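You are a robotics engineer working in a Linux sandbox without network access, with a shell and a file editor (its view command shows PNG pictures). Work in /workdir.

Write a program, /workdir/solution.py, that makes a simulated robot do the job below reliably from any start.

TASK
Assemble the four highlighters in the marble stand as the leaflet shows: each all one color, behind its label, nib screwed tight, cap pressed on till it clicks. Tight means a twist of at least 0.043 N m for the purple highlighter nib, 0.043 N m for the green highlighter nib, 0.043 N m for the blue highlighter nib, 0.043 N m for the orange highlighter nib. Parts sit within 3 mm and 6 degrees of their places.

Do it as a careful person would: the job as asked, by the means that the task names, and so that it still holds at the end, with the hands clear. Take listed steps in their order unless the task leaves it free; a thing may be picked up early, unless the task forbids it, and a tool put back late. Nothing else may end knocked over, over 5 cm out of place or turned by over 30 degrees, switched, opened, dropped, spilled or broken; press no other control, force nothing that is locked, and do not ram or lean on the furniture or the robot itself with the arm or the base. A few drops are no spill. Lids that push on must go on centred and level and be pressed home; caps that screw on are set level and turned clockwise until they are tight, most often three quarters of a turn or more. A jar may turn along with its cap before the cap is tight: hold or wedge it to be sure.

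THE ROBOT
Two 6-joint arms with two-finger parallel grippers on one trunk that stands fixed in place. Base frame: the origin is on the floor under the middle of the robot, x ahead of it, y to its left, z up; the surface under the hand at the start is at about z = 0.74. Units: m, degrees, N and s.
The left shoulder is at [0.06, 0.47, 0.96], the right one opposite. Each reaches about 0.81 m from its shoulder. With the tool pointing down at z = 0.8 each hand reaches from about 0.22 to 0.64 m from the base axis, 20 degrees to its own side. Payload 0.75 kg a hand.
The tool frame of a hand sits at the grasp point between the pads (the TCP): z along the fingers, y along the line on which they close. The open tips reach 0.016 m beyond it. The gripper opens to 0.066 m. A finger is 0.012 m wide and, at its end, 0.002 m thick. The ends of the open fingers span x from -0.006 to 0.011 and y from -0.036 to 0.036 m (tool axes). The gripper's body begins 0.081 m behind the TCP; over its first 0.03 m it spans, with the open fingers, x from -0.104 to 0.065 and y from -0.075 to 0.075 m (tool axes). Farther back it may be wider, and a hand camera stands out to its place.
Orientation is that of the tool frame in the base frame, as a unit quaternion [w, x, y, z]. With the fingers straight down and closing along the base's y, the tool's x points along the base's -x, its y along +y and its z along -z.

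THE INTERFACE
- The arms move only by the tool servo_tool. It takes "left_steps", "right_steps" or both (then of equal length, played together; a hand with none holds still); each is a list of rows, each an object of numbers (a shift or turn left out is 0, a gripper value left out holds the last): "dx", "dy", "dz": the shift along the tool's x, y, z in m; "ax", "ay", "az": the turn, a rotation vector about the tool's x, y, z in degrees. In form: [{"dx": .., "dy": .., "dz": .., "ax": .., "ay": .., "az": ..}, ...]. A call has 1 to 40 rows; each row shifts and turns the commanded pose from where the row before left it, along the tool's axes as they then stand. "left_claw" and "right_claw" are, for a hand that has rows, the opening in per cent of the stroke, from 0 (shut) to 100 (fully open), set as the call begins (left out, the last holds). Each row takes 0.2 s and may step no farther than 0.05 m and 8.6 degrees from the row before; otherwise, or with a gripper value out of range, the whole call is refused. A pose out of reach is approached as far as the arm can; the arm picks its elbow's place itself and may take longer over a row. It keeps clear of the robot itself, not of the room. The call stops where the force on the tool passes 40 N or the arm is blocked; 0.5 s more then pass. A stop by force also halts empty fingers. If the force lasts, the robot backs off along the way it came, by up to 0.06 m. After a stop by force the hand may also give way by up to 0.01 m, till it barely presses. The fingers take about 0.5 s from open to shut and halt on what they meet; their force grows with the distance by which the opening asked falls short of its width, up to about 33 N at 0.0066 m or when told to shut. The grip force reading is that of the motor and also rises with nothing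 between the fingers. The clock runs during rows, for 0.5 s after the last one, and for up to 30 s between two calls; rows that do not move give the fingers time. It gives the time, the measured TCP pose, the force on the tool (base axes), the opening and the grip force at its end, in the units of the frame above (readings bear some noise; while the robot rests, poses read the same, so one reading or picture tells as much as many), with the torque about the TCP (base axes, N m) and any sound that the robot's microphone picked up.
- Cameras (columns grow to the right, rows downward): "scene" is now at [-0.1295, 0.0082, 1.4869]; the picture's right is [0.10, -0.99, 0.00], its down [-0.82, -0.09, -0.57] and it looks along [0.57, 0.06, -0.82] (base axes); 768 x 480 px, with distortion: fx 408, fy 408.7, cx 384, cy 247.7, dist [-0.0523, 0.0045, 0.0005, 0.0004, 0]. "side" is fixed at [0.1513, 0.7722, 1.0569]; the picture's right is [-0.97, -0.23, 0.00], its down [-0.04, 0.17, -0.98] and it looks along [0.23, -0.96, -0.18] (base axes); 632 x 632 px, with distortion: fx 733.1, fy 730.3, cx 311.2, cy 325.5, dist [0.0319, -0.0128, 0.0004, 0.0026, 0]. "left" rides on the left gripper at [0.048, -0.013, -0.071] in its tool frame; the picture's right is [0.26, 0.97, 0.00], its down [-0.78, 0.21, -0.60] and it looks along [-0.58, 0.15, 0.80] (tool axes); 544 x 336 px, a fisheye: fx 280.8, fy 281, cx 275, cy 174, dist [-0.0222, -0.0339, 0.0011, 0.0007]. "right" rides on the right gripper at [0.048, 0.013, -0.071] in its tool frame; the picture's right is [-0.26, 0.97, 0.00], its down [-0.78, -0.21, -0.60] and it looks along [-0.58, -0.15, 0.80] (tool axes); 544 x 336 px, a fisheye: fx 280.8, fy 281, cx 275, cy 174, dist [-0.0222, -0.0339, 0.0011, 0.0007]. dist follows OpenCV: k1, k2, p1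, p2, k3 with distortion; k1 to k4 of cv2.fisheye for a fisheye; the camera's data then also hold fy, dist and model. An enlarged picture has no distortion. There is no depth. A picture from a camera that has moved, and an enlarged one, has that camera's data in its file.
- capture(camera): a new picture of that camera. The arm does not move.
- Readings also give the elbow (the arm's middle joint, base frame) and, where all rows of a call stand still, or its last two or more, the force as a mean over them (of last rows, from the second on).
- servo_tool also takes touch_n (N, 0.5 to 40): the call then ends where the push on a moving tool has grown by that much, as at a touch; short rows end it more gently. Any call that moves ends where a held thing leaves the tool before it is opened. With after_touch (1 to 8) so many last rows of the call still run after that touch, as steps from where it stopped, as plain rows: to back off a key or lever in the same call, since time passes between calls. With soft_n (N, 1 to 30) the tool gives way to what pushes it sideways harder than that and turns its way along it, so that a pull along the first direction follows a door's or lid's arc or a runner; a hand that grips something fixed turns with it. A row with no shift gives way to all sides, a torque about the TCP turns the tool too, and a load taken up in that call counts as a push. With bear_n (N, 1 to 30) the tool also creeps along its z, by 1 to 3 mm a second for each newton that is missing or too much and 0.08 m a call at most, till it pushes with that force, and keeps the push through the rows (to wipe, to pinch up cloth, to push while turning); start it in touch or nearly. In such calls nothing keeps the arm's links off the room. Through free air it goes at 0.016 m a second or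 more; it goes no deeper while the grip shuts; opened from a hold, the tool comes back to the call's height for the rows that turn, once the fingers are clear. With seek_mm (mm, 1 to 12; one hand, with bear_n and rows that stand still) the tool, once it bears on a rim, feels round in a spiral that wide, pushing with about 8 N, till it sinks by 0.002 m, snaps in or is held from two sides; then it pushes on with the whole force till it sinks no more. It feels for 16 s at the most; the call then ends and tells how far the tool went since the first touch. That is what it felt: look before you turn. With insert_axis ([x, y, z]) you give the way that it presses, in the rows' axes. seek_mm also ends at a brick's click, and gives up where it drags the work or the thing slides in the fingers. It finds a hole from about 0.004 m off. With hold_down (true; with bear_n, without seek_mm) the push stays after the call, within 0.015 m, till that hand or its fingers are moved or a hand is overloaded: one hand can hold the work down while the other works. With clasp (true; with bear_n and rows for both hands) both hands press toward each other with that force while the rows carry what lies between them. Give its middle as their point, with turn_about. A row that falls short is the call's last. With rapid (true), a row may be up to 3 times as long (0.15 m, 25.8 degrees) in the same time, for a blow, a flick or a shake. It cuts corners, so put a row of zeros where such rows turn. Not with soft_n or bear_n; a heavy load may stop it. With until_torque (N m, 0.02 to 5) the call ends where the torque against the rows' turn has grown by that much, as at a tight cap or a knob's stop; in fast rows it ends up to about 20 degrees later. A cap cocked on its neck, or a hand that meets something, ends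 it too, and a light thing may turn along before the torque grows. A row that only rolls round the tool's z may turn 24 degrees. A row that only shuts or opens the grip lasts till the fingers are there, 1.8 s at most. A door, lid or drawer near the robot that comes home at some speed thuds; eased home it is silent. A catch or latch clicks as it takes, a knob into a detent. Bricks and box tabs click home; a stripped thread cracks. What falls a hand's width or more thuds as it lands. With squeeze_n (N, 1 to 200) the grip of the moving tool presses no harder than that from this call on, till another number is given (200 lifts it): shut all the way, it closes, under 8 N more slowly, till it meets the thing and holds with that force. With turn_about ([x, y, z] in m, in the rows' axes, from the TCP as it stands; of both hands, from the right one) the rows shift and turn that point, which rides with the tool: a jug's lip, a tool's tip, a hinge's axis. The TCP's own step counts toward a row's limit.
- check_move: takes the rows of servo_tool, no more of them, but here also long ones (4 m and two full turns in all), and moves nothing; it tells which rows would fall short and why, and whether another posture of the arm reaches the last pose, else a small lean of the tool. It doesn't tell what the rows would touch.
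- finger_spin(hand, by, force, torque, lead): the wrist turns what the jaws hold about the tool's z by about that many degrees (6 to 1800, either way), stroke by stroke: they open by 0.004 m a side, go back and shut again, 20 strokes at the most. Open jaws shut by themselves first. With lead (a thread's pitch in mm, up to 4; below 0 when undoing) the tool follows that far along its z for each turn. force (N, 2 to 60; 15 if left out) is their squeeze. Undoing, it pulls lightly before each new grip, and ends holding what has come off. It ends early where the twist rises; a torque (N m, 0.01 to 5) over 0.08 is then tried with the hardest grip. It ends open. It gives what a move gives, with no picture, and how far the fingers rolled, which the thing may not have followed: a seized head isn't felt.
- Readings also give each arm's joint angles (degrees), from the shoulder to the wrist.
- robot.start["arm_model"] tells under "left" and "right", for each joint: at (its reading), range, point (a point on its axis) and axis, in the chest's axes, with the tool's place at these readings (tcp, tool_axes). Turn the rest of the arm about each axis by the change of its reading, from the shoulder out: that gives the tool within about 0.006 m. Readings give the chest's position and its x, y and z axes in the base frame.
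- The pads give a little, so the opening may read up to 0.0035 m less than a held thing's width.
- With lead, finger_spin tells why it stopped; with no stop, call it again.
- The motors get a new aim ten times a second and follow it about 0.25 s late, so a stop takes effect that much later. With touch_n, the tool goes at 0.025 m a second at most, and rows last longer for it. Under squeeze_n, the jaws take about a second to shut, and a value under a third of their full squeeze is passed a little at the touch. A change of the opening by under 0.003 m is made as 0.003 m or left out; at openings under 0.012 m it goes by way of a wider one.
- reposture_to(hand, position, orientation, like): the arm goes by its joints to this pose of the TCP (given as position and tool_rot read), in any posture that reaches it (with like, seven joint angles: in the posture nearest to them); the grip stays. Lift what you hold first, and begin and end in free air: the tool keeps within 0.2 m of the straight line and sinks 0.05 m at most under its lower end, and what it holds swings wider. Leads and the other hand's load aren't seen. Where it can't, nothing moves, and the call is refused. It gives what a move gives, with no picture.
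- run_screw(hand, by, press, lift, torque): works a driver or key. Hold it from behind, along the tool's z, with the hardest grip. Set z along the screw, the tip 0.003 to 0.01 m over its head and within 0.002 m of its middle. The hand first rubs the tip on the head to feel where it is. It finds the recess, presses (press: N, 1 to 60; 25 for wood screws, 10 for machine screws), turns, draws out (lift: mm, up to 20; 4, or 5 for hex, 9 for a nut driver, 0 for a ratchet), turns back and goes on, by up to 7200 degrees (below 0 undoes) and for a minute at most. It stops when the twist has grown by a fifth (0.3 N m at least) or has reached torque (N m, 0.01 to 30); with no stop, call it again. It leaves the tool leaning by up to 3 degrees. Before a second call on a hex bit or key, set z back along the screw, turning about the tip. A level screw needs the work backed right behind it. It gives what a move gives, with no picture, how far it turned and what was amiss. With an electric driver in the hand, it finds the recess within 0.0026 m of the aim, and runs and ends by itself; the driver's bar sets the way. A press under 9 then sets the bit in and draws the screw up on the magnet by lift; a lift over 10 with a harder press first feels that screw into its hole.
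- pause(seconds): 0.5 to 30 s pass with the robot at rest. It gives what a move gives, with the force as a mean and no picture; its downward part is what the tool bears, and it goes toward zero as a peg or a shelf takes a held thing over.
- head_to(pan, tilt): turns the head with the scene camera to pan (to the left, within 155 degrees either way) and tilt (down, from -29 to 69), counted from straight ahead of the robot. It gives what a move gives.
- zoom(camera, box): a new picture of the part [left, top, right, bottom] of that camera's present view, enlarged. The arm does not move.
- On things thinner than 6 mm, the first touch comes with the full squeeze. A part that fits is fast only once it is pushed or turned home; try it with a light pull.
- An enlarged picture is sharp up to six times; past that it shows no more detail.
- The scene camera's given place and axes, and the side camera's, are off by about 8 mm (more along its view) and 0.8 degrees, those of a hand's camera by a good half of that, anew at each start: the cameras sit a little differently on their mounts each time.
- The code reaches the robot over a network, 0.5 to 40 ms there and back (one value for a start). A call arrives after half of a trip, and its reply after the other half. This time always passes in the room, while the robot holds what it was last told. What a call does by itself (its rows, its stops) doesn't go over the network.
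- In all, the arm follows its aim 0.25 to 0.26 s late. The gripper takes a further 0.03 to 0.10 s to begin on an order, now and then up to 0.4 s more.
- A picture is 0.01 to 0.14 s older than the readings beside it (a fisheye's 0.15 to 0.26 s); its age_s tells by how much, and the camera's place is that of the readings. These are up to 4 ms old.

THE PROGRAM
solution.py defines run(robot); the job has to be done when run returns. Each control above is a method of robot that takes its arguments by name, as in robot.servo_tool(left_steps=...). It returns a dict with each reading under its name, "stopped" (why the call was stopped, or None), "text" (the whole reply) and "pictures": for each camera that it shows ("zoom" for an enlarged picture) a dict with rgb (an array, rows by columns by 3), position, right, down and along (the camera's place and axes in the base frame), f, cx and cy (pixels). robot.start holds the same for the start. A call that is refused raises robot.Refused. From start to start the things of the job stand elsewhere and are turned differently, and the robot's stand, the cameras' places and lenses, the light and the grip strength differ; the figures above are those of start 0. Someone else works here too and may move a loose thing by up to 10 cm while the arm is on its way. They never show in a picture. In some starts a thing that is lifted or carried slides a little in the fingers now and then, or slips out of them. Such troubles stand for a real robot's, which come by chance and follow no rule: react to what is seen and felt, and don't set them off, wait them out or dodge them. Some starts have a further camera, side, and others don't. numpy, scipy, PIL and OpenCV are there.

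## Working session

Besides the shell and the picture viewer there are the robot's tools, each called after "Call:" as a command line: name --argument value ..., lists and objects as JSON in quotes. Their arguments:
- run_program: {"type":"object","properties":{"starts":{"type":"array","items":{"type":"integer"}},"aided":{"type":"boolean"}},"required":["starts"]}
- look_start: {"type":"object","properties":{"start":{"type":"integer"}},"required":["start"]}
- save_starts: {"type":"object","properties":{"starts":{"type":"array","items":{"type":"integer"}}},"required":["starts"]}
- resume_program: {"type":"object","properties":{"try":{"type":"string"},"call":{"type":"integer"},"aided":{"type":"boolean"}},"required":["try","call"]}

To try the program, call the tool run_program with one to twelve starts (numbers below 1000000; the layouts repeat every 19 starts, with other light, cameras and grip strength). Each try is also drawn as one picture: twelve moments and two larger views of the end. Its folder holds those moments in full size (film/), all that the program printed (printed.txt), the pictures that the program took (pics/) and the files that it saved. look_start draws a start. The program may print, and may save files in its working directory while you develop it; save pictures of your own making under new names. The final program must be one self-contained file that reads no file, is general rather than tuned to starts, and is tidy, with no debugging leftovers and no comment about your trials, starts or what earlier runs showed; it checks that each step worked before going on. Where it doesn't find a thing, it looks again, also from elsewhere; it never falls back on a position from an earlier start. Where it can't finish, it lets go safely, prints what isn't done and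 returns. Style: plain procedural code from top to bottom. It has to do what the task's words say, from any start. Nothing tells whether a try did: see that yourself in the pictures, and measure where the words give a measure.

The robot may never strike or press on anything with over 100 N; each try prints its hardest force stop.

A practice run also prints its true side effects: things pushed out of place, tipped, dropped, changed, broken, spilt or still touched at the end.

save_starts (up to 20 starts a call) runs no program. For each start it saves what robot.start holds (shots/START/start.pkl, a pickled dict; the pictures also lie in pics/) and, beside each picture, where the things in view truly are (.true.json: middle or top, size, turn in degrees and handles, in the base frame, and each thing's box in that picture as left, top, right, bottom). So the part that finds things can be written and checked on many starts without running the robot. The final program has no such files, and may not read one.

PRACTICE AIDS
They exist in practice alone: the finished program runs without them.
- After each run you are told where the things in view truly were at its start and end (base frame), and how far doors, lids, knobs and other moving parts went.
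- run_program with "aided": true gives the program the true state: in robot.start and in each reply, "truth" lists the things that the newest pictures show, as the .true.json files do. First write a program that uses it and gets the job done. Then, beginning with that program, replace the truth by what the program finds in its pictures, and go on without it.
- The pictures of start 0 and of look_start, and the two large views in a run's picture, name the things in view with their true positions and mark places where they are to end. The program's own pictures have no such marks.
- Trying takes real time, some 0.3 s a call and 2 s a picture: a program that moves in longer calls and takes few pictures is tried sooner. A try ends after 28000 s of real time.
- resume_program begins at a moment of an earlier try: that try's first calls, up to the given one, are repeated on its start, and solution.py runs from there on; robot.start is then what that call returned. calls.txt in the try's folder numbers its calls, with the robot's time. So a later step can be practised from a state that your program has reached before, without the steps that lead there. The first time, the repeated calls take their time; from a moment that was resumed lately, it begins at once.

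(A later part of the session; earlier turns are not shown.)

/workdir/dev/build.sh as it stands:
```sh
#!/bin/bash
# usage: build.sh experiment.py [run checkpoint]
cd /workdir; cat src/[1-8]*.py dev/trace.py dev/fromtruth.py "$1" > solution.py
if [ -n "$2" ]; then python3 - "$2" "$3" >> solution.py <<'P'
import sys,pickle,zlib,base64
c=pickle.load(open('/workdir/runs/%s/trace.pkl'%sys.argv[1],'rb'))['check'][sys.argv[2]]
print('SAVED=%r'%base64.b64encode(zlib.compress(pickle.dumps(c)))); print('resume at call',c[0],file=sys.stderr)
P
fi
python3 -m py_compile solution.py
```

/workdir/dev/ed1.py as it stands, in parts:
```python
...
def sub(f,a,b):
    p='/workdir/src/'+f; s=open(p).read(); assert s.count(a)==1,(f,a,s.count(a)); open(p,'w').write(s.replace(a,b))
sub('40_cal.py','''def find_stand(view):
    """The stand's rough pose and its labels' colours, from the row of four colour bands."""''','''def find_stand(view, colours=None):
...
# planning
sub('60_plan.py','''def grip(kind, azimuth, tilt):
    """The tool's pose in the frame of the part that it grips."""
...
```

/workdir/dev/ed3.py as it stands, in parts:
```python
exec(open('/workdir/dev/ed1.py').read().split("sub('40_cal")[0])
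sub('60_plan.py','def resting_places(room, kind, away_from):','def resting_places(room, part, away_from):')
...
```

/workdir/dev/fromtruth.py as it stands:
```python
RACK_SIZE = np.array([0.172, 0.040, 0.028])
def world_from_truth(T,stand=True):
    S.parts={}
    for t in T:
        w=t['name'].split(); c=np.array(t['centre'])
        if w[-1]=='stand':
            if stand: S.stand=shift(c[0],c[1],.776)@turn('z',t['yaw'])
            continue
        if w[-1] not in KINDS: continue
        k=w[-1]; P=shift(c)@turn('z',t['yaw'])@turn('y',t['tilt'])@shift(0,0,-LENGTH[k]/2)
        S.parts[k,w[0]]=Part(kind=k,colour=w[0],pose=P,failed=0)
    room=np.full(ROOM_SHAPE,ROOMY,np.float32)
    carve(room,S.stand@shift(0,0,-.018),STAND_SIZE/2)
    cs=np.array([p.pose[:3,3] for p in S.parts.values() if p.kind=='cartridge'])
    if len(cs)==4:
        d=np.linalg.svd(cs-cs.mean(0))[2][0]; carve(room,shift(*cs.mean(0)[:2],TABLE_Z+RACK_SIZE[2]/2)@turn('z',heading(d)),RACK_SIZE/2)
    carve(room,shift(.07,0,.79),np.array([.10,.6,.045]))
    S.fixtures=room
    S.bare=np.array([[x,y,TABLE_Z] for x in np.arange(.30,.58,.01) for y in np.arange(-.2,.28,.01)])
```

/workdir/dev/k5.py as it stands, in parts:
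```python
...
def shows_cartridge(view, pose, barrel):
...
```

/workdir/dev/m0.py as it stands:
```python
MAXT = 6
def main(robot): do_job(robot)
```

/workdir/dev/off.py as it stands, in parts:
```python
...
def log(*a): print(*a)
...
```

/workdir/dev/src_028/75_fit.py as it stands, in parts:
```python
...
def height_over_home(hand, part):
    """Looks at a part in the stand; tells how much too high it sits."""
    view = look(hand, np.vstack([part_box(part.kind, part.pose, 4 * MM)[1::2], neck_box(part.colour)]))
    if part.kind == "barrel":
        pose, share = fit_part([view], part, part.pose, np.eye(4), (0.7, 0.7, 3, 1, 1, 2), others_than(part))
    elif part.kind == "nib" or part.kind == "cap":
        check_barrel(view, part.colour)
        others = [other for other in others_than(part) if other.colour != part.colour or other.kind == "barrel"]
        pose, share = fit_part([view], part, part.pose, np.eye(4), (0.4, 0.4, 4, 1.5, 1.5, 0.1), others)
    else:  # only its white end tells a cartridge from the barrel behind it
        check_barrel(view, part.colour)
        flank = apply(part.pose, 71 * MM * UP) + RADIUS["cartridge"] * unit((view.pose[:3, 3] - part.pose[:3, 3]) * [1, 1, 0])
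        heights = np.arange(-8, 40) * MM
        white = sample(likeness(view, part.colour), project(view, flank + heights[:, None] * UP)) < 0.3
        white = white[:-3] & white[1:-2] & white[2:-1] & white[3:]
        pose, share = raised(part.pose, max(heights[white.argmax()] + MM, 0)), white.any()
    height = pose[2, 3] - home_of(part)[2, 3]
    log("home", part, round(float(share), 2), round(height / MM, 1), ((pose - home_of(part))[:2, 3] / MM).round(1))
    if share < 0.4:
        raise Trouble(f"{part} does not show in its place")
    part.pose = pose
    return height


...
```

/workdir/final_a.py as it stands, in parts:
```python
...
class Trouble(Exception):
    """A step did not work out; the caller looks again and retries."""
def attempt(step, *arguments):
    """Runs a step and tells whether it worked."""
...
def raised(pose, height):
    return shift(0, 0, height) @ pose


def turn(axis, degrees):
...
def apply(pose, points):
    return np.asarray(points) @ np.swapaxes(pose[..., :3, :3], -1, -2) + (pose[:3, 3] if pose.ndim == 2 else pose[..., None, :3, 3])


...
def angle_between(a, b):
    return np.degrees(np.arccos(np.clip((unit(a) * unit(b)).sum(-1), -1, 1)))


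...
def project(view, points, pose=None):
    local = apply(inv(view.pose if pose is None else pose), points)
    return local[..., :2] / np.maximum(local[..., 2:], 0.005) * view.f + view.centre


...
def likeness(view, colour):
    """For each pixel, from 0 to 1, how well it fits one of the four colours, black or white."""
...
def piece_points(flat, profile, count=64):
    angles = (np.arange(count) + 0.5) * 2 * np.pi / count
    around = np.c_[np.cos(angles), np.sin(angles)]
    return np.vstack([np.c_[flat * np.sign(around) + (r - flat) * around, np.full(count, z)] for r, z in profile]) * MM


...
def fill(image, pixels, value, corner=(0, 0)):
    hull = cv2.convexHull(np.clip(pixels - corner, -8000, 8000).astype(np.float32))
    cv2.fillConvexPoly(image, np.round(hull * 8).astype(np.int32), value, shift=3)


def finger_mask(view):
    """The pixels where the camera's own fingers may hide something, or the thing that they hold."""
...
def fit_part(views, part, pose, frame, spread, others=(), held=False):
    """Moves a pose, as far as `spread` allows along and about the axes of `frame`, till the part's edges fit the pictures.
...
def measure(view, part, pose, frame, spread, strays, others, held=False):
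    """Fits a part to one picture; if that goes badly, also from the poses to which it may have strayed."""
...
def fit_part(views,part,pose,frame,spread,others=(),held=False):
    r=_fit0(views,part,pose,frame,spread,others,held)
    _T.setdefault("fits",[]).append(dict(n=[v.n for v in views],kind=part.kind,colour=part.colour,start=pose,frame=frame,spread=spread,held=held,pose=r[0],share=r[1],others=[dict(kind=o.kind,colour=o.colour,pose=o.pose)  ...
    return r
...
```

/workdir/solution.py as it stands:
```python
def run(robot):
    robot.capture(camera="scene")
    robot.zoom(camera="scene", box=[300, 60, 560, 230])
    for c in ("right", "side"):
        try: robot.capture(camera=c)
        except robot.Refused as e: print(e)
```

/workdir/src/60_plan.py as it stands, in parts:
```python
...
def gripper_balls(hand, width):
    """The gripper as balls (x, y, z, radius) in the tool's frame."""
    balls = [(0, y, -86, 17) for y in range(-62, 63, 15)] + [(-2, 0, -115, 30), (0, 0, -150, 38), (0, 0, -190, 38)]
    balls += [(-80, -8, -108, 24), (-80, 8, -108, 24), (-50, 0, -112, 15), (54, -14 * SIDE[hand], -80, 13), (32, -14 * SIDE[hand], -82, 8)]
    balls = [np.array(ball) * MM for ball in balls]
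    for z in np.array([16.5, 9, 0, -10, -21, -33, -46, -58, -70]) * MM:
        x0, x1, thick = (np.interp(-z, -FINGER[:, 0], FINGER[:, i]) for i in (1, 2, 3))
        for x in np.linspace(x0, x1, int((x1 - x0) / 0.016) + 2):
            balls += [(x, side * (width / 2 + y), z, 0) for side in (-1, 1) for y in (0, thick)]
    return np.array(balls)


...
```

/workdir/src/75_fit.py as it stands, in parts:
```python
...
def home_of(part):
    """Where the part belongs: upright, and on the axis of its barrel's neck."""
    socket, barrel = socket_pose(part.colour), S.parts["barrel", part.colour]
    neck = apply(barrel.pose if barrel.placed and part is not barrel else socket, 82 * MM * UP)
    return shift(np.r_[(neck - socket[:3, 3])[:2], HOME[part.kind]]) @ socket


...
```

```bash
cd /workdir && cat src/75_fit.py src/80_main.py dev/k5.py dev/k7.py
```

```text
# ---------------------------------------------------------------- putting the highlighters together

SOCKET_DEPTH = 28 * MM
# Above the barrel's lower end: where a part's lower end belongs, and where it first meets what is there already.
HOME = {"barrel": 0.0, "cartridge": 26 * MM, "nib": 78 * MM, "cap": 78 * MM}
MOUTH = {"barrel": SOCKET_DEPTH, "cartridge": 86 * MM, "nib": 100 * MM, "cap": 119.5 * MM}
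NIB_PLAY, NIB_TURN = 6 * MM, 1080.0
SCREW_GAP, SCREW_SQUEEZE = 30 * MM, 24
TIP = np.array([2.5, 0, 16]) * MM


def socket_pose(colour):
    return S.stand @ shift(SLOT_X[S.labels.index(colour)], SOCKET_Y, -SOCKET_DEPTH)


def stack_of(colour):
    return [part for part in others_than() if part.colour == colour and part.placed]


def home_of(part):
    """Where the part belongs: upright, and on the axis of its barrel's neck."""
    socket, barrel = socket_pose(part.colour), S.parts["barrel", part.colour]
    neck = apply(barrel.pose if barrel.placed and part is not barrel else socket, 82 * MM * UP)
    return shift(np.r_[(neck - socket[:3, 3])[:2], HOME[part.kind]]) @ socket


def stack_box(colour, low, high):
    return apply(socket_pose(colour), box_points([-0.016, -0.016, low], [0.016, 0.016, high]))


def looks_down_on(hand, colour, height):
    """Whether the hand is right over this highlighter and its camera sees it down to this height."""
    point = apply(socket_pose(colour), height * UP)
    return (np.linalg.norm((apply(tool(hand), PAD) - point)[:2]) < 0.03 and raw_pixels(hand, point[None])[0, 1] > 6
            and in_the_open(free_room(without=stack_of(colour)), point, camera_now(hand)[:3, 3]))


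def check_stack(view, part, also=()):
    """Measures a part that sits in its place, and moves the rest of its highlighter along with it."""
    others = [other for other in others_than(part) if other.colour != part.colour or other.kind != "cartridge"] + list(also)
    strays = [shift(turn("z", yaw)[:3, 0] * 5 * MM) @ part.pose for yaw in range(0, 360, 90)]
    pose, share = measure(view, part, part.pose, np.eye(4), (2, 2, 0.4, 1, 1, 2), strays, others)
    log("stack", part, round(share, 2), (apply(inv(socket_pose(part.colour)) @ pose, (82 * MM - HOME[part.kind]) * UP) / MM).round(1))
    if share < 0.45:
        raise Trouble(f"{part} is not where it was")
    move = pose @ inv(part.pose)
    for member in stack_of(part.colour):
        member.pose = move @ member.pose


def check_socket(view, colour, azimuth):
    """Makes sure that the dark socket lies below the held barrel."""
    rim = raised(socket_pose(colour), SOCKET_DEPTH) @ turn("z", azimuth)
    inside, outside = (np.median(sample(view.rgb.mean(2), project(view, apply(rim, np.array(points) * MM)))) for points in (
        [(x, y, 0) for x in (-8, -5) for y in (-7, 0, 7)], [(-15, y, 0) for y in (-8, 0, 8)] + [(-6, y, 0) for y in (-16, 16)]))
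    log("socket", colour, round(inside / outside, 2))
    if inside > 0.8 * outside:
        raise Trouble("the socket is not where it was")


def hover(hand, part, azimuth):
    """Brings the held part over its place and measures both; gives the tool's pose for each height over home."""
    gap, low = {"barrel": (0.026, 0.018), "cartridge": (0.016, 0.064), "nib": (0.014, 0.066), "cap": (0.010, 0.100)}[part.kind]
    travel(hand, holding_at(hand, raised(home_of(part), MOUTH[part.kind] - HOME[part.kind] + gap), azimuth))
    view = check_held(hand, [stack_box(part.colour, low - 0.014, MOUTH[part.kind])])
    if looks_down_on(hand, part.colour, low):
        if part.kind == "barrel":
            check_socket(view, part.colour, azimuth)
        else:
            below = S.parts["nib" if part.kind == "cap" else "barrel", part.colour]
            check_stack(view, below, [Part(part.kind, part.colour, view.tool @ S.held[hand][1])])
    over_home = holding_at(hand, home_of(part), azimuth)
    return lambda height: raised(over_home, height)


def slide_in(hand, part, azimuth, last):
    """Lowers a barrel or a cartridge into its opening, lets go at the last height and leaves the rest to its weight."""
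    at = hover(hand, part, azimuth)
    foot = S.held[hand][1][:3, 3]
    if feel_in(hand, at(MOUTH[part.kind] - HOME[part.kind]), foot, 7 * MM) < 6 * MM:
        raise Trouble(f"{part} did not go in")
    aside = -missing(hand, at(0), foot) * [1, 1, 0]
    sink_to(hand, shift(aside) @ at(last), foot, 2 * MM, tries=1)
    log("  in", (aside / MM).round(1), (missing(hand, shift(aside) @ at(last), foot) / MM).round(1), S.reading[hand + "_contact_force"])
    part.placed = True
    let_go(hand, home_of(part))


def swing_round(hand, pose, degrees):
    """Swings the tool round an upright axis; pose gives the tool's pose for each angle."""
    steps = np.linspace(degrees[0], degrees[1], int(abs(degrees[1] - degrees[0]) / 7) + 2)[1:]
    return send({hand: commands_for(hand, inverse(hand, np.array([pose(angle) for angle in steps])), trust=0)})


def start_nib(hand, nib, azimuth):
    """Sets the nib over the cartridge on to the neck and turns it into the thread."""
    at = hover(hand, nib, azimuth)
    seat = S.held[hand][1]
    if feel_in(hand, at(MOUTH["nib"] - HOME["nib"]), seat[:3, 3], 6 * MM) < 5 * MM:
        raise Trouble(f"{nib} did not go over the cartridge")
    nib.placed, nib.pose, S.held[hand] = True, raised(home_of(nib), NIB_PLAY), None  # the thread catches it from here on
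    if lower(hand, at(NIB_PLAY), seat[:3, 3], 3 * MM) < -1.2 * MM:
        seek(hand)
    log("  seated", (missing(hand, at(0), seat[:3, 3]) / MM).round(1), S.reading[hand + "_contact_force"])
    swing_round(hand, lambda angle: raised(nib.pose, -3 * MM) @ turn("z", angle) @ inv(seat), (azimuth, azimuth - 30))
    nib.turned = 30
    set_jaws(hand, SCREW_GAP)


def screwing_grip(nib):
    """The hand, tilt and span of azimuths that give the longest easy stroke."""
    room, best = free_room(without=stack_of(nib.colour)), (0, None)
    for hand in HANDS:
        merit = merits(room, hand, "nib", [raised(home_of(nib), 3 * MM)], 7)[0]
        for tilt, row in zip(TILTS, merit):
            for count in range(4, 21) if tilt < 50 else ():
                worst = np.min([np.roll(row, i) for i in range(count + 1)], 0)
                worth = min(worst.max(), 0.45) * count * np.cos(np.radians(tilt)) ** 4
                if worth > best[0]:
                    best = worth, (hand, tilt, AZIMUTHS[worst.argmax()], AZIMUTHS[worst.argmax()] - 7.5 * count)
    if not best[1]:
        raise Trouble(f"no hand has room to turn {nib}")
    return best[1]


def tighten(nib):
    """Screws the nib down stroke by stroke, till the twist rises and the fingers slip round it."""
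    hand, tilt, first, last = screwing_grip(nib)
    log("screwing", nib, hand, tilt, first, last)
    at = lambda azimuth, up=0.0: raised(home_of(nib), 3 * MM + up) @ grip("nib", azimuth, tilt)
    park([OTHER[hand]])
    travel(hand, at(first, 0.045), **claw(hand, SCREW_GAP))
    if looks_down_on(hand, nib.colour, 0.064):
        check_stack(look(hand, stack_box(nib.colour, 0.05, 0.09)), S.parts["barrel", nib.colour])
    free, hard, start = [], 0, nib.turned
    while hard < 3:
        if nib.turned > max(NIB_TURN, start) + 600:
            raise Trouble(f"{nib} does not get tight")
        sink_to(hand, at(first), PAD, tries=1)
        log("  regrip", (missing(hand, at(first), PAD) / MM).round(1))
        set_jaws(hand, 0, squeeze_n=SCREW_SQUEEZE)
        if not holds(hand, "nib"):
            raise Trouble(f"the fingers missed {nib}")
        azimuth = first
        while azimuth > last and hard < 3:
            step = min(azimuth - last, max(NIB_TURN - nib.turned, 25))
            swing_round(hand, at, (azimuth, azimuth - step))
            azimuth, nib.turned = azimuth - step, nib.turned + step
            resistance = -np.dot(S.reading[hand + "_moment"], tool(hand)[:3, 2])
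            if nib.turned < NIB_TURN - 100:
                free.append(resistance)
            elif nib.turned >= NIB_TURN:
                hard = hard + 1 if resistance > np.median(free or [0.03]) + 0.07 else max(hard - 0.5, 0)
            log("  stroke", nib.turned, round(resistance, 3), opening(hand), (missing(hand, at(azimuth), PAD) / MM).round(1), S.reading[hand + "_contact_force"])
        set_jaws(hand, SCREW_GAP)
        if hard < 3:
            swing_round(hand, lambda angle: at(angle, 7 * MM), (azimuth, first))
    nib.pose = home_of(nib)
    rise(hand, nib)


def bear_down(hand, pose, point, limit):
    """Pushes down ever harder, keeping a point of the tool on its line, till there is a click or the push is at the limit."""
    for _ in range(24):
        if "snap" in S.heard or missing(hand, pose, point)[2] > 12 * MM:
            break
        aside = 0.7 * missing(hand, pose, point)
        send({hand: [shift(aside[0], aside[1], -3 * MM) @ S.command[hand]] * 2})
        log("  press", (missing(hand, pose, point) / MM).round(1), S.reading[hand + "_contact_force"], S.heard)
        if S.reading[hand + "_contact_force"][2] > limit:
            break
    relax(hand)


def press_cap(hand, cap, azimuth):
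    """Sets the cap over the nib and presses it on; a cap that jams is left there, to be pushed from above."""
    at = hover(hand, cap, azimuth)
    foot, S.heard = S.held[hand][1][:3, 3], ""
    depth = feel_in(hand, at(26 * MM), foot, 17 * MM)
    if depth < -3 * MM:
        raise Trouble(f"{cap} did not go over the nib")
    cap.placed, cap.pose, S.held[hand] = True, home_of(cap), None
    if depth > 14 * MM:
        bear_down(hand, at(0), foot, 26)
    cap.clicked = "snap" in S.heard
    set_jaws(hand, gap_for("cap"))


def go_over(part, height, width, to_see=False):
    """Brings a hand's tips to a height over the top of a part in the stand; gives the hand and its pose on that top.

    To see the part and its barrel, a leaning hand stays back by as much as its camera needs."""
    top = apply(part.pose, LENGTH[part.kind] * UP)
    azimuths, tilts = (grid.ravel() for grid in np.meshgrid(AZIMUTHS, np.arange(0, 76, 7.5)))
    low = apply(socket_pose(part.colour), 0.055 * UP)
    back = to_see * np.maximum((top[2] + height - low[2]) * np.sin(np.radians(tilts)) - 0.036, 0) / np.cos(np.radians(tilts))
    poses = shift(top - back[:, None] * turn("z", azimuths)[:, :3, 0]) @ pointing(azimuths, tilts) @ shift(-TIP)
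    room, choices = free_room(without=stack_of(part.colour)), []
    for hand in HANDS:
        ease = ease_of(room, hand, raised(poses, height * to_see), width) - abs(tilts - 15 * to_see) / 60
        ease -= to_see * 0.5 * ~in_the_open(room, low, (raised(poses, height) @ S.seat[hand])[:, :3, 3])
        near = np.linalg.norm(tool(hand)[:2, 3] - top[:2]) < 0.1
        choices.append((ease.max() + 0.1 * near, hand, poses[ease.argmax()]))
    _, hand, pose = max(choices, key=lambda choice: choice[0])
    park([OTHER[hand]])
    travel(hand, raised(pose, height), **claw(hand, width))
    return hand, pose


def push_home(part):
    """Presses on the top of a part with the fingertips."""
    hand, pose = go_over(part, 0.025, 7 * MM if part.kind == "barrel" else 0)
    sink_to(hand, raised(pose, 4 * MM), TIP, tries=1)
    S.heard = ""
    bear_down(hand, raised(pose, home_of(part)[2, 3] - part.pose[2, 3]), TIP, 28 if part.kind == "cap" else 10)
    part.clicked = "snap" in S.heard or part.clicked
    glide(hand, raised(pose, 0.018), still=2, **claw(hand, gap_for(part.kind)))
    part.pose = raised(home_of(part), NIB_PLAY * (part.kind == "nib"))


def height_over_home(part):
    """Looks at a part in the stand; tells how much too high it sits."""
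    hands = [hand for hand in HANDS if looks_down_on(hand, part.colour, 0.058)]
    hand = hands[0] if hands else go_over(part, 0.02, gap_for(part.kind), to_see=True)[0]
    view = look(hand, stack_box(part.colour, 0.046, HOME[part.kind] + LENGTH[part.kind] + 0.014))
    if part.kind != "barrel":
        check_stack(view, S.parts["barrel", part.colour])
    if part.kind == "cartridge":  # only its white end tells it from the barrel behind it
        flank = apply(home_of(part), 68 * MM * UP) + RADIUS["cartridge"] * unit((view.pose[:3, 3] - part.pose[:3, 3]) * [1, 1, 0])
        heights = np.arange(-5, 40) * MM
        pixels = project(view, flank + heights[:, None] * UP)
        white = (sample(likeness(view, part.colour), pixels) < 0.3) & (sample(likeness(view, "black"), pixels) < 0.5)
        white = white[:-3] & white[1:-2] & white[2:-1] & white[3:]
        pose, share = raised(home_of(part), max(heights[white.argmax()] - 2 * MM, 0)), float(white.any())
    else:
        others = [other for other in others_than(part) if other.colour != part.colour or other.kind == "barrel"]
        spread = (0.7, 0.7, 3, 1, 1, 2) if part.kind == "barrel" else (0.4, 0.4, 4, 1.5, 1.5, 0.1)
        strays = [raised(home_of(part), up * MM) for up in range(0, 28, 5)]
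        pose, share = measure(view, part, part.pose, np.eye(4), spread, strays, others)
    height = pose[2, 3] - home_of(part)[2, 3]
    log("home", part, round(share, 2), round(height / MM, 1), ((pose - home_of(part))[:2, 3] / MM).round(1))
    if share < 0.4:
        part.placed, part.pose = False, None
        raise Trouble(f"{part} does not show in its place")
    part.pose = pose
    return height


def bring(part):
    """Takes a loose part to its place, putting it down on the way if it needs another grip or the other hand."""
    for _ in range(8):
        leg = next_leg(part)
        if leg.part.either_way:
            find_open_end(leg.part)
            continue
        log("LEG", leg.part, leg.hand, "tilt", leg.tilt, "take", leg.take, "put", leg.put, "level", leg.level, "final", leg.final, "ease", round(leg.ease, 2), leg.pose[:3, 3].round(3), is_upright(leg.pose))
        take(leg)
        if not leg.final:
            put_down(leg.hand, leg.pose, leg.put)
            continue
        if part.kind == "nib":
            start_nib(leg.hand, part, leg.put)
        elif part.kind == "cap":
            press_cap(leg.hand, part, leg.put)
        else:
            slide_in(leg.hand, part, leg.put, 1.5 * MM if part.kind == "barrel" else 19 * MM)
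        return rise(leg.hand, part)
    raise Trouble(f"{part} does not get nearer to its place")


def assemble(part):
    if part.pose is None:  # it is not on the table, so it may have slipped into its place
        part.placed, part.pose = True, home_of(part)
    if not part.placed:
        bring(part)
    play = NIB_PLAY + 5 * MM if part.kind == "nib" else 2.5 * MM
    if height_over_home(part) > play or (part.kind == "cap" and not part.clicked):
        push_home(part)
        if height_over_home(part) > play:
            part.placed, part.pose = False, None
            raise Trouble(f"{part} sits too high")
    if part.kind == "nib":
        tighten(part)
        if height_over_home(part) > 2 * MM:
            raise Trouble(f"{part} is not down on its barrel")
    part.done = True
    checkpoint(f"{part.colour}_{part.kind}")


# ---------------------------------------------------------------- the job

GAZES = ((0, 50), (12, 46), (-12, 54))
ATTEMPTS = 6


def free_hands():
    for hand in HANDS:
        if S.held[hand]:
            attempt(put_back, hand)
        attempt(withdraw, hand)


def next_part(kind):
    """The part of this kind to go on with: one left unfinished in the stand, else the least tried with the most room."""
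    before = KINDS[:KINDS.index(kind)]
    parts = [part for part in S.parts.values() if part.kind == kind and not part.done and part.attempts < ATTEMPTS
             and all(S.parts[other, part.colour].done for other in before)]

    def ease(part):
        if part.pose is None or part.placed:
            return 15 * (part.attempts > 0) - 10 * part.attempts
        room = free_room(without=[part])
        return np.clip(max(merits(room, hand, kind, [part.pose]).max() for hand in HANDS), 0, 0.9) - 10 * part.attempts + part.pose[2, 2] + 1

    return max(parts, key=ease, default=None)


def assemble_all():
    """The leaflet's steps in their order: barrels, cartridges, nibs, caps."""
    for kind in KINDS:
        while part := next_part(kind):
            if not attempt(assemble, part):
                part.attempts += 1
                if sum(p.attempts for p in S.parts.values()) > MAXT: return  # DEV
                free_hands()
                attempt(survey, 0.04 * (part.attempts % 3 - 1))
                checkpoint(f"{part.colour}_{kind}_{part.attempts}")


def finish():
    free_hands()
    attempt(park)
    undone = [str(part) for part in S.parts.values() if not part.done]
    print("Not done: " + ", ".join(undone) if undone else "All four highlighters are assembled.")


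def do_job(robot):
    begin(robot)
    if any(attempt(calibrate, pan, tilt) for pan, tilt in GAZES):
        for lean in (0, 0.04, -0.04):
            if attempt(survey, lean) and len(others_than()) == len(S.parts):
                break
        checkpoint("survey")
        assemble_all()
    finish()
exec(open('/workdir/dev/off.py').read())
import re
def barrel_at(n,colour):
    f=[f for f in TR['fits'] if f['n']==[n] and f['kind']=='barrel' and f['colour']==colour]
    return max(f,key=lambda f:f['share'])
def shows_cartridge(view, pose, barrel):
    empty = np.zeros(view.rgb.shape[:2], np.uint8)
    for mesh in MESHES["barrel"]:
        fill(empty, project(view, apply(barrel.pose, mesh)), 1)
    full = empty.copy()
    fill(full, project(view, apply(pose, piece_points(0, [(4.5, 60), (4.5, 68.2)]))), 1)
    fill(full, project(view, apply(pose, MESHES["cartridge"][2])), 0)
    telling = binary_opening(full != empty, np.ones((3, 3))) & (finger_mask(view) == 0)
    sc=view.f*MM/np.linalg.norm(pose[:3,3]+.07*UP-view.pose[:3,3])
    return np.mean(abs(likeness(view, barrel.colour) - empty)[telling]), telling.sum()/sc**2
P=[];N=[]
for d in sorted(glob.glob('/workdir/runs/03[267]*'))+['/workdir/runs/035_start60']:
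    load(os.path.basename(d)); L=open(RUN+'/log.txt').read(); row=[]
    for n,c,k,h in re.findall(r'\[(\d+) \d+s\] home the (\w+) (cartridge|barrel) \S+ (\S+)',L):
        n=int(n); v=getview(n); f=barrel_at(n,c); b=S.parts['barrel',c]; b.pose=f['pose']; b.placed=True
        if f['share']<.45: continue
        sock=shift(np.r_[(apply(b.pose,82*MM*UP))[:2],b.pose[2,3]+26*MM])
        s,a=shows_cartridge(v,raised(sock,float(h)*MM*(k=='cartridge')),b)
        (P if k=='cartridge' else N).append((round(float(s),2),round(a),d[-11:],n))
print(len(P),sorted(P)[:14]); print(len(N),sorted(N)[::-1][:10]); print(sorted(x[1] for x in P+N)[:10])
import sys; sys.argv=sys.argv[:1]
exec(open('/workdir/dev/p2.py').read())
for run,n,caps in (('037_start101',538,[(.52,-.014)]),('037_start101',665,[(.52,-.014)]),('035_start64',426,[])):
    load(run); c=[c for c in TR['calls'] if c[0]==n][0]; S.reading=c[3]; T=tool('right')
    ck=max([k for k,v in TR['check'].items() if v[0]<=n],key=lambda k:TR['check'][k][0]); state(run,ck)
    balls=gripper_balls('right',opening('right')); W=apply(T,balls[:,:3])
    for p in others_than():
        pts=np.vstack([apply(p.pose,m) for m in MESHES[p.kind]]); d=np.linalg.norm(pts[:,None]-W,axis=2)-balls[:,3]
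        i,j=np.unravel_index(d.argmin(),d.shape)
        if d.min()<.03: print(run,n,p,middle(p.kind,p.pose).round(3),'gap',(d.min()/MM).round(1),'point in tool',(apply(inv(T),pts[i])/MM).round(0),'ball',(balls[j]/MM).round(0))
    d=distance_in(S.fixtures,W)-balls[:,3]; print(' fixtures',(d.min()/MM).round(1),(balls[d.argmin()]/MM).round(0))
```

```bash
cd /workdir && cat dev/p1.py dev/p2.py dev/off.py dev/k6.py dev/au.py; ls runs | tail -40
```

```text
# dry planning of the whole job on true layouts
exec(open('/workdir/dev/off.py').read()); exec(open('/workdir/dev/fromtruth.py').read())
import time
S.offset={h:np.zeros(6) for h in HANDS}; S.labels=list(HUES)
for s in map(int,sys.argv[1:]):
    T={}
    for f in glob.glob('/workdir/shots/%d/pics/*.true.json'%s):
        for t in json.load(open(f))['things']: T[t['name']]=t
    world_from_truth(T.values()); out=[]; t0=time.time()
    x=S.stand[:3,3]; carve(S.fixtures,shift(.72,x[1],.78),np.array([.06,.25,.04]))
    for c in HUES:
        for k in KINDS: S.parts.setdefault((k,c),Part(k,c,attempts=9))
    for kind in KINDS:
        while part:=next_part(kind):
            for i in range(8):
                try: leg=next_leg(part)
                except Trouble as e: out.append('!!'+str(e)); break
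                if leg.ease<.5 or leg.part is not part or i>1: out.append('%s%s%s %.2f%s'%('ASIDE ' if leg.part is not part else '',leg.part.colour[0],leg.part.kind[:3],leg.ease,'F' if leg.final else ''))
                leg.part.pose=leg.pose
                if leg.final: break
            part.pose=home_of(part); part.placed=part.done=True
            if kind=='nib':
                try: g=screwing_grip(part); out+=['screw%s'%str(g[1:])] if g[2]-g[3]<70 or g[1]>25 else []
                except Trouble as e: out.append('!!'+str(e))
    print(s,'%.0fs'%(time.time()-t0),'; '.join(out).replace('np.float64',''),flush=True)
exec(open('/workdir/dev/off.py').read())
import zlib,time
def state(run,name):
    load(run); d=pickle.loads(TR['check'][name][1])
    for k,v in d['st'].items(): setattr(S,k,v)
    S.parts={k:Part(**x) for k,x in S.parts.items()}
    S.fixtures=np.frombuffer(zlib.decompress(d['fx']),np.uint8).reshape(ROOM_SHAPE).astype(np.float32)*0.0005
def show(p):
    t=time.time()
    try: l=next_leg(p); print(p,'|',l.part,l.hand,l.tilt,l.take,l.put,l.level,l.final,round(l.ease,2),l.pose[:3,3].round(3),is_upright(l.pose),round(time.time()-t,1))
    except Trouble as e: print(e)
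if __name__=='__main__' and len(sys.argv)>1:
    for a in sys.argv[1:]:
        run,name,kind,colour=a.split(':'); state(run,name); show(S.parts[kind,colour])
# offline helpers: load the sources and a run's trace
import sys,glob,pickle,json,os
for _f in sorted(glob.glob('/workdir/src/[1-8]*.py')): exec(compile(open(_f).read(),_f,'exec'))
sys.path.insert(0,'/workdir/dev')
np.set_printoptions(precision=4, suppress=True, linewidth=220)
if 'Part' not in globals():
    class Part(SimpleNamespace):
        __eq__=object.__eq__; __hash__=object.__hash__
def log(*a): print(*a)
def load(run):
    global TR,RUN,VIEWS
    RUN='/workdir/runs/'+run; TR=pickle.load(open(RUN+'/trace.pkl','rb'))
    for k,v in TR['state'].items(): setattr(S,k,v)
    if 'parts' in TR['state']: S.parts={k:Part(**d) for k,d in S.parts.items()}
    S.fixtures=np.full(ROOM_SHAPE,ROOMY,np.float32); carve(S.fixtures,raised(S.stand,-.018),STAND_SIZE/2)
    VIEWS={v['n']:v for v in TR['views']}
    global FILES
    fs=sorted(glob.glob(RUN+'/pics/*_zoom.png'),key=lambda f:int(os.path.basename(f).split('_')[0]));FILES=dict(zip(list(VIEWS)[::-1],fs[::-1]))
    if len(fs)!=len(VIEWS): print('pictures',len(fs),'views',len(VIEWS))
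def getview(n):
    v=SimpleNamespace(**VIEWS[n],maps={})
    v.rgb=cv2.imread(FILES[n])[...,::-1].astype(np.float32); v.pose=true_camera(v)
    if v.camera in HANDS: v.tool=v.pose@inv(S.seat[v.camera]@S.mount[v.camera]); v.opening=v.widths[v.camera]
    return v
def bgr(v): return np.ascontiguousarray(v.rgb[...,::-1]).astype(np.uint8)
def sheet(ims,cols,h=400,name='a'):
    ims=[cv2.resize(i,(int(i.shape[1]*h/i.shape[0]),h),interpolation=cv2.INTER_AREA if i.shape[0]>h else cv2.INTER_CUBIC) for i in ims]
    rows=[np.hstack(ims[i:i+cols]) for i in range(0,len(ims),cols)];w=max(r.shape[1] for r in rows)
    cv2.imwrite('/workdir/view/%s.png'%name,np.vstack([np.pad(r,((0,0),(0,w-r.shape[1]),(0,0))) for r in rows]))

def overlay(v,part,pose,others=(),held=False,k=1):
    im=cv2.resize(bgr(v),None,fx=k,fy=k,interpolation=cv2.INTER_CUBIC)
    for c in cv2.findContours((finger_mask(v)>held).astype(np.uint8),cv2.RETR_LIST,cv2.CHAIN_APPROX_NONE)[0]: cv2.polylines(im,[c*k],True,(255,255,0),1)
    for paint,pts,nr in outline(v,part,pose,others):
        for p in project(v,apply(pose,pts)) if len(pts) else []: cv2.circle(im,tuple(np.round(((p+.5)*k-.5)*8).astype(int)),8,(0,0,255) if paint!='orange' else (255,255,255),-1,cv2.LINE_AA,3)
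    return im

def showfits(ns,cols=4,h=450):
    ims=[]
    for n in ns:
        v=getview(n); im=None
        for f in TR.get('fits',[]):
            if n in f['n'] and f['kind'] in SHAPES:
                o=overlay(v,Part(kind=f['kind'],colour=f['colour']),f['pose'],[Part(**d) for d in f['others']],f['held']); b=bgr(v)
                if im is None: im=o
                else: m=(o!=b).any(2); im[m]=o[m]
        im=bgr(v) if im is None else im; cv2.putText(im,str(n),(4,20),0,.7,(0,255,255),2); ims.append(im)
    sheet(ims,cols,h)
exec(open('/workdir/dev/off.py').read())
load('037_start95'); ims=[]
for n,c in ((885,'blue'),(959,'orange'),(977,'orange'),(1046,'orange')):
    v=getview(n); p=Part('cap',c); b=S.parts['barrel',c]; home=home_of(p)
    strays=[raised(home,28*MM)@turn('z',y)@turn('y',35) for y in range(0,360,30)]
    r=[fit_part([v],p,s,np.eye(4),(2,2,3,6,6,.1),[b]) for s in strays]; pose,share=max(r,key=lambda x:x[1])
    print(n,[round(x[1],2) for x in r],(pose-home)[:3,3]/MM,angle_between(pose[:3,2],UP)); ims.append(overlay(v,p,pose,[b]))
sheet(ims,4,400)
import pickle,glob,sys,re,collections,numpy as np
for d in sorted(glob.glob('/workdir/runs/%s*'%sys.argv[1])):
    T=pickle.load(open(d+'/trace.pkl','rb')); H=collections.Counter(str(c[3].get('heard')) for c in T['calls'] if c[3].get('heard'))
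    L=open(d+'/log.txt').read().split('\n'); out=[]
    for i,l in enumerate(L):
        if 'stroke' in l and 'stroke' not in L[i+1] and 'regrip' not in L[i+1]:
            s=[x.split()[3:5] for x in L[i-2:i+1] if 'stroke' in x]; out.append('%s:%s'%(s[-1][0][:4],'/'.join(x[1][:5] for x in s[-2:])))
    F=max(np.linalg.norm(c[3][h+'_contact_force']) for c in T['calls'] for h in ('left','right'))
    print(d[-11:],dict(H),*out,'F%.0f'%F,'sought',sum('sought' in l for l in L),'trouble',sum('TROUBLE' in l for l in L))
031_start46
031_start48
031_start51
031_start53
032_start40
032_start41
032_start47
032_start49
032_start50
032_start52
032_start54
032_start55
032_start56
033_start47
034_start47
035_start57
035_start58
035_start59
035_start60
035_start61
035_start62
035_start63
035_start64
036_start66
036_start67
036_start69
036_start71
036_start72
036_start80
036_start82
036_start83
036_start94
037_start101
037_start102
037_start95
037_start96
037_start97
037_start98
037_start99
038_start101
```

```bash
cd /workdir && cp -r src src_037 && cat > dev/ed4.py <<'E'
exec(open('/workdir/dev/ed1.py').read().split("sub('40_cal")[0])
sub('60_plan.py','''for y in range(-62, 63, 15)]''','''for y in range(-64, 65, 16)]''')
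sub('60_plan.py','''(54, -14 * SIDE[hand], -80, 13)''','''(52, -14 * SIDE[hand], -77, 19)''')
sub('75_fit.py','''def height_over_home(part):
''','''def shows_cartridge(view, pose, barrel):
    """How far the picture is that of a barrel with a cartridge at this pose in it, rather than that of an empty one."""
    empty = np.zeros(view.rgb.shape[:2], np.uint8)
    for mesh in MESHES["barrel"]:
        fill(empty, project(view, apply(barrel.pose, mesh)), 1)
    full = empty.copy()
    fill(full, project(view, apply(pose, piece_points(0, [(4.5, 60), (4.5, 68.2)]))), 1)
    fill(full, project(view, apply(pose, MESHES["cartridge"][2])), 0)
    telling = binary_opening(full != empty, np.ones((3, 3))) & (finger_mask(view) == 0)
    return abs(likeness(view, barrel.colour) - empty)[telling].sum() / max(telling.sum(), 1)


def height_over_home(part):
''')
sub('75_fit.py','''        pose, share = raised(home_of(part), max(heights[white.argmax()] - 2 * MM, 0)), float(white.any())
''','''        pose = raised(home_of(part), max(heights[white.argmax()] - 2 * MM, 0))
        log("  cartridge shows", round(shows_cartridge(view, pose, S.parts["barrel", part.colour]), 2))
        share = white.any() and (not part.attempts or shows_cartridge(view, pose, S.parts["barrel", part.colour]) > 0.3)
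''')
sub('75_fit.py','''        pose, share = measure(view, part, part.pose, np.eye(4), spread, strays, others)
    height =''','''        pose, share = measure(view, part, part.pose, np.eye(4), spread, strays, others)
        if part.kind == "cap" and share < 0.5:
            cocked = [raised(home_of(part), 21 * MM) @ turn("z", yaw) @ turn("y", 25) for yaw in range(0, 360, 30)]
            askew, better = max((fit_part([view], part, stray, np.eye(4), (2, 2, 3, 6, 6, 0.1), others) for stray in cocked), key=lambda fit: fit[1])
            if better > 0.6 and angle_between(askew[:3, 2], UP) > 12:
                pose, share, part.placed = askew, better, False
    height =''')
sub('75_fit.py','''log("home", part, round(share, 2)''','''log("home", part, part.placed, round(float(share), 2)''')
E
python3 dev/ed4.py; sed -n 1,40p dev/k6.py >/dev/null; grep -n "" src/75_fit.py | sed -n 215,310p
```

```text
215:    sink_to(hand, raised(pose, 4 * MM), TIP, tries=1)
216:    S.heard = ""
217:    bear_down(hand, raised(pose, home_of(part)[2, 3] - part.pose[2, 3]), TIP, 28 if part.kind == "cap" else 10)
218:    part.clicked = "snap" in S.heard or part.clicked
219:    glide(hand, raised(pose, 0.018), still=2, **claw(hand, gap_for(part.kind)))
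220:    part.pose = raised(home_of(part), NIB_PLAY * (part.kind == "nib"))
221:
222:
223:def shows_cartridge(view, pose, barrel):
224:    """How far the picture is that of a barrel with a cartridge at this pose in it, rather than that of an empty one."""
225:    empty = np.zeros(view.rgb.shape[:2], np.uint8)
226:    for mesh in MESHES["barrel"]:
227:        fill(empty, project(view, apply(barrel.pose, mesh)), 1)
228:    full = empty.copy()
229:    fill(full, project(view, apply(pose, piece_points(0, [(4.5, 60), (4.5, 68.2)]))), 1)
230:    fill(full, project(view, apply(pose, MESHES["cartridge"][2])), 0)
231:    telling = binary_opening(full != empty, np.ones((3, 3))) & (finger_mask(view) == 0)
232:    return abs(likeness(view, barrel.colour) - empty)[telling].sum() / max(telling.sum(), 1)
233:
234:
235:def height_over_home(part):
236:    """Looks at a part in the stand; tells how much too high it sits."""
237:    hands = [hand for hand in HANDS if looks_down_on(hand, part.colour, 0.058)]
238:    hand = hands[0] if hands else go_over(part, 0.02, gap_for(part.kind), to_see=True)[0]
239:    view = look(hand, stack_box(part.colour, 0.046, HOME[part.kind] + LENGTH[part.kind] + 0.014))
240:    if part.kind != "barrel":
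241:        check_stack(view, S.parts["barrel", part.colour])
242:    if part.kind == "cartridge":  # only its white end tells it from the barrel behind it
243:        flank = apply(home_of(part), 68 * MM * UP) + RADIUS["cartridge"] * unit((view.pose[:3, 3] - part.pose[:3, 3]) * [1, 1, 0])
244:        heights = np.arange(-5, 40) * MM
245:        pixels = project(view, flank + heights[:, None] * UP)
246:        white = (sample(likeness(view, part.colour), pixels) < 0.3) & (sample(likeness(view, "black"), pixels) < 0.5)
247:        white = white[:-3] & white[1:-2] & white[2:-1] & white[3:]
248:        pose = raised(home_of(part), max(heights[white.argmax()] - 2 * MM, 0))
249:        log("  cartridge shows", round(shows_cartridge(view, pose, S.parts["barrel", part.colour]), 2))
250:        share = white.any() and (not part.attempts or shows_cartridge(view, pose, S.parts["barrel", part.colour]) > 0.3)
251:    else:
252:        others = [other for other in others_than(part) if other.colour != part.colour or other.kind == "barrel"]
253:        spread = (0.7, 0.7, 3, 1, 1, 2) if part.kind == "barrel" else (0.4, 0.4, 4, 1.5, 1.5, 0.1)
254:        strays = [raised(home_of(part), up * MM) for up in range(0, 28, 5)]
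255:        pose, share = measure(view, part, part.pose, np.eye(4), spread, strays, others)
256:        if part.kind == "cap" and share < 0.5:
257:            cocked = [raised(home_of(part), 21 * MM) @ turn("z", yaw) @ turn("y", 25) for yaw in range(0, 360, 30)]
258:            askew, better = max((fit_part([view], part, stray, np.eye(4), (2, 2, 3, 6, 6, 0.1), others) for stray in cocked), key=lambda fit: fit[1])
259:            if better > 0.6 and angle_between(askew[:3, 2], UP) > 12:
260:                pose, share, part.placed = askew, better, False
261:    height = pose[2, 3] - home_of(part)[2, 3]
262:    log("home", part, part.placed, round(float(share), 2), round(height / MM, 1), ((pose - home_of(part))[:2, 3] / MM).round(1))
263:    if share < 0.4:
264:        part.placed, part.pose = False, None
265:        raise Trouble(f"{part} does not show in its place")
266:    part.pose = pose
267:    return height
268:
269:
270:def bring(part):
271:    """Takes a loose part to its place, putting it down on the way if it needs another grip or the other hand."""
272:    for _ in range(8):
273:        leg = next_leg(part)
274:        if leg.part.either_way:
275:            find_open_end(leg.part)
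276:            continue
277:        log("LEG", leg.part, leg.hand, "tilt", leg.tilt, "take", leg.take, "put", leg.put, "level", leg.level, "final", leg.final, "ease", round(leg.ease, 2), leg.pose[:3, 3].round(3), is_upright(leg.pose))
278:        take(leg)
279:        if not leg.final:
280:            put_down(leg.hand, leg.pose, leg.put)
281:            continue
282:        if part.kind == "nib":
283:            start_nib(leg.hand, part, leg.put)
284:        elif part.kind == "cap":
285:            press_cap(leg.hand, part, leg.put)
286:        else:
287:            slide_in(leg.hand, part, leg.put, 1.5 * MM if part.kind == "barrel" else 19 * MM)
288:        return rise(leg.hand, part)
289:    raise Trouble(f"{part} does not get nearer to its place")
290:
291:
292:def assemble(part):
293:    if part.pose is None:  # it is not on the table, so it may have slipped into its place
294:        part.placed, part.pose = True, home_of(part)
295:    if not part.placed:
296:        bring(part)
297:    play = NIB_PLAY + 5 * MM if part.kind == "nib" else 2.5 * MM
298:    if height_over_home(part) > play or (part.kind == "cap" and not part.clicked):
299:        push_home(part)
300:        if height_over_home(part) > play:
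301:            part.placed, part.pose = False, None
302:            raise Trouble(f"{part} sits too high")
303:    if part.kind == "nib":
304:        tighten(part)
305:        if height_over_home(part) > 2 * MM:
306:            raise Trouble(f"{part} is not down on its barrel")
307:    part.done = True
308:    checkpoint(f"{part.colour}_{part.kind}")
```

```bash
cd /workdir && cat > dev/ed5.py <<'E'
exec(open('/workdir/dev/ed1.py').read().split("sub('40_cal")[0])
sub('75_fit.py','''                pose, share, part.placed = askew, better, False
''','''                part.placed, part.pose = False, askew
                raise Trouble(f"{part} hangs askew on its nib")
''')
sub('75_fit.py','''log("home", part, part.placed, round(float(share), 2)''','''log("home", part, round(float(share), 2)''')
sub('75_fit.py','''        part.placed, part.pose = True, home_of(part)
    if not part.placed:
''','''        part.placed, part.pose = True, home_of(part)
        if not attempt(height_over_home, part) and part.pose is None:
            raise Trouble(f"{part} is nowhere to be seen")
    if not part.placed:
''')
E
python3 dev/ed5.py; nproc; ls shots | tr '\n' ' '; for g in "0 1 2 3 4" "5 6 7 8 9" "10 11 12 13 14" "15 16 17 18"; do (timeout 550 python3 dev/p1.py $g > /tmp/p1_${g%% *}.txt 2>&1 &) ; done; sleep 240; cat /tmp/p1_*.txt
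```

```text
2
0 1 10 11 12 13 14 15 16 17 18 2 20 24 25 26 3 4 5 6 7 8 9 0 14s screw((30.0), (105.0), (15.0)); screw((30.0), (180.0), (105.0))
1 17s gnib 1.07F
2 16s screw((30.0), (172.5), (75.0))
3 14s screw((22.5), (52.5), (0.0)); screw((30.0), (150.0), (75.0))
4 19s ASIDE ocar 0.65; ASIDE gcar 0.64; obar 0.72F; screw((37.5), (75.0), (15.0)); screw((45.0), (142.5), (97.5)); screw((22.5), (75.0), (22.5))
10 16s 
11 13s screw((30.0), (97.5), (0.0)); screw((30.0), (172.5), (105.0))
12 15s screw((30.0), (150.0), (52.5)); screw((30.0), (45.0), (-15.0))
13 18s ASIDE pcap 1.13; bnib 0.88F
14 14s 
15 18s screw((30.0), (195.0), (105.0)); gnib 1.03F
16 22s screw((30.0), (105.0), (15.0)); screw((30.0), (75.0), (30.0))
17 16s screw((30.0), (202.5), (97.5)); screw((37.5), (112.5), (30.0)); screw((37.5), (97.5), (67.5))
18 17s screw((30.0), (15.0), (-37.5)); screw((30.0), (285.0), (217.5))
5 16s screw((30.0), (172.5), (67.5)); screw((30.0), (37.5), (0.0))
6 24s screw((30.0), (270.0), (165.0)); ASIDE gcap 1.11; bnib 1.03F
7 19s bnib 1.07F
8 14s screw((30.0), (180.0), (90.0))
9 9s screw((30.0), (180.0), (90.0))
```

```bash
cd /workdir && dev/build.sh dev/m0.py && wc -l solution.py
```

```text
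1843 solution.py
```

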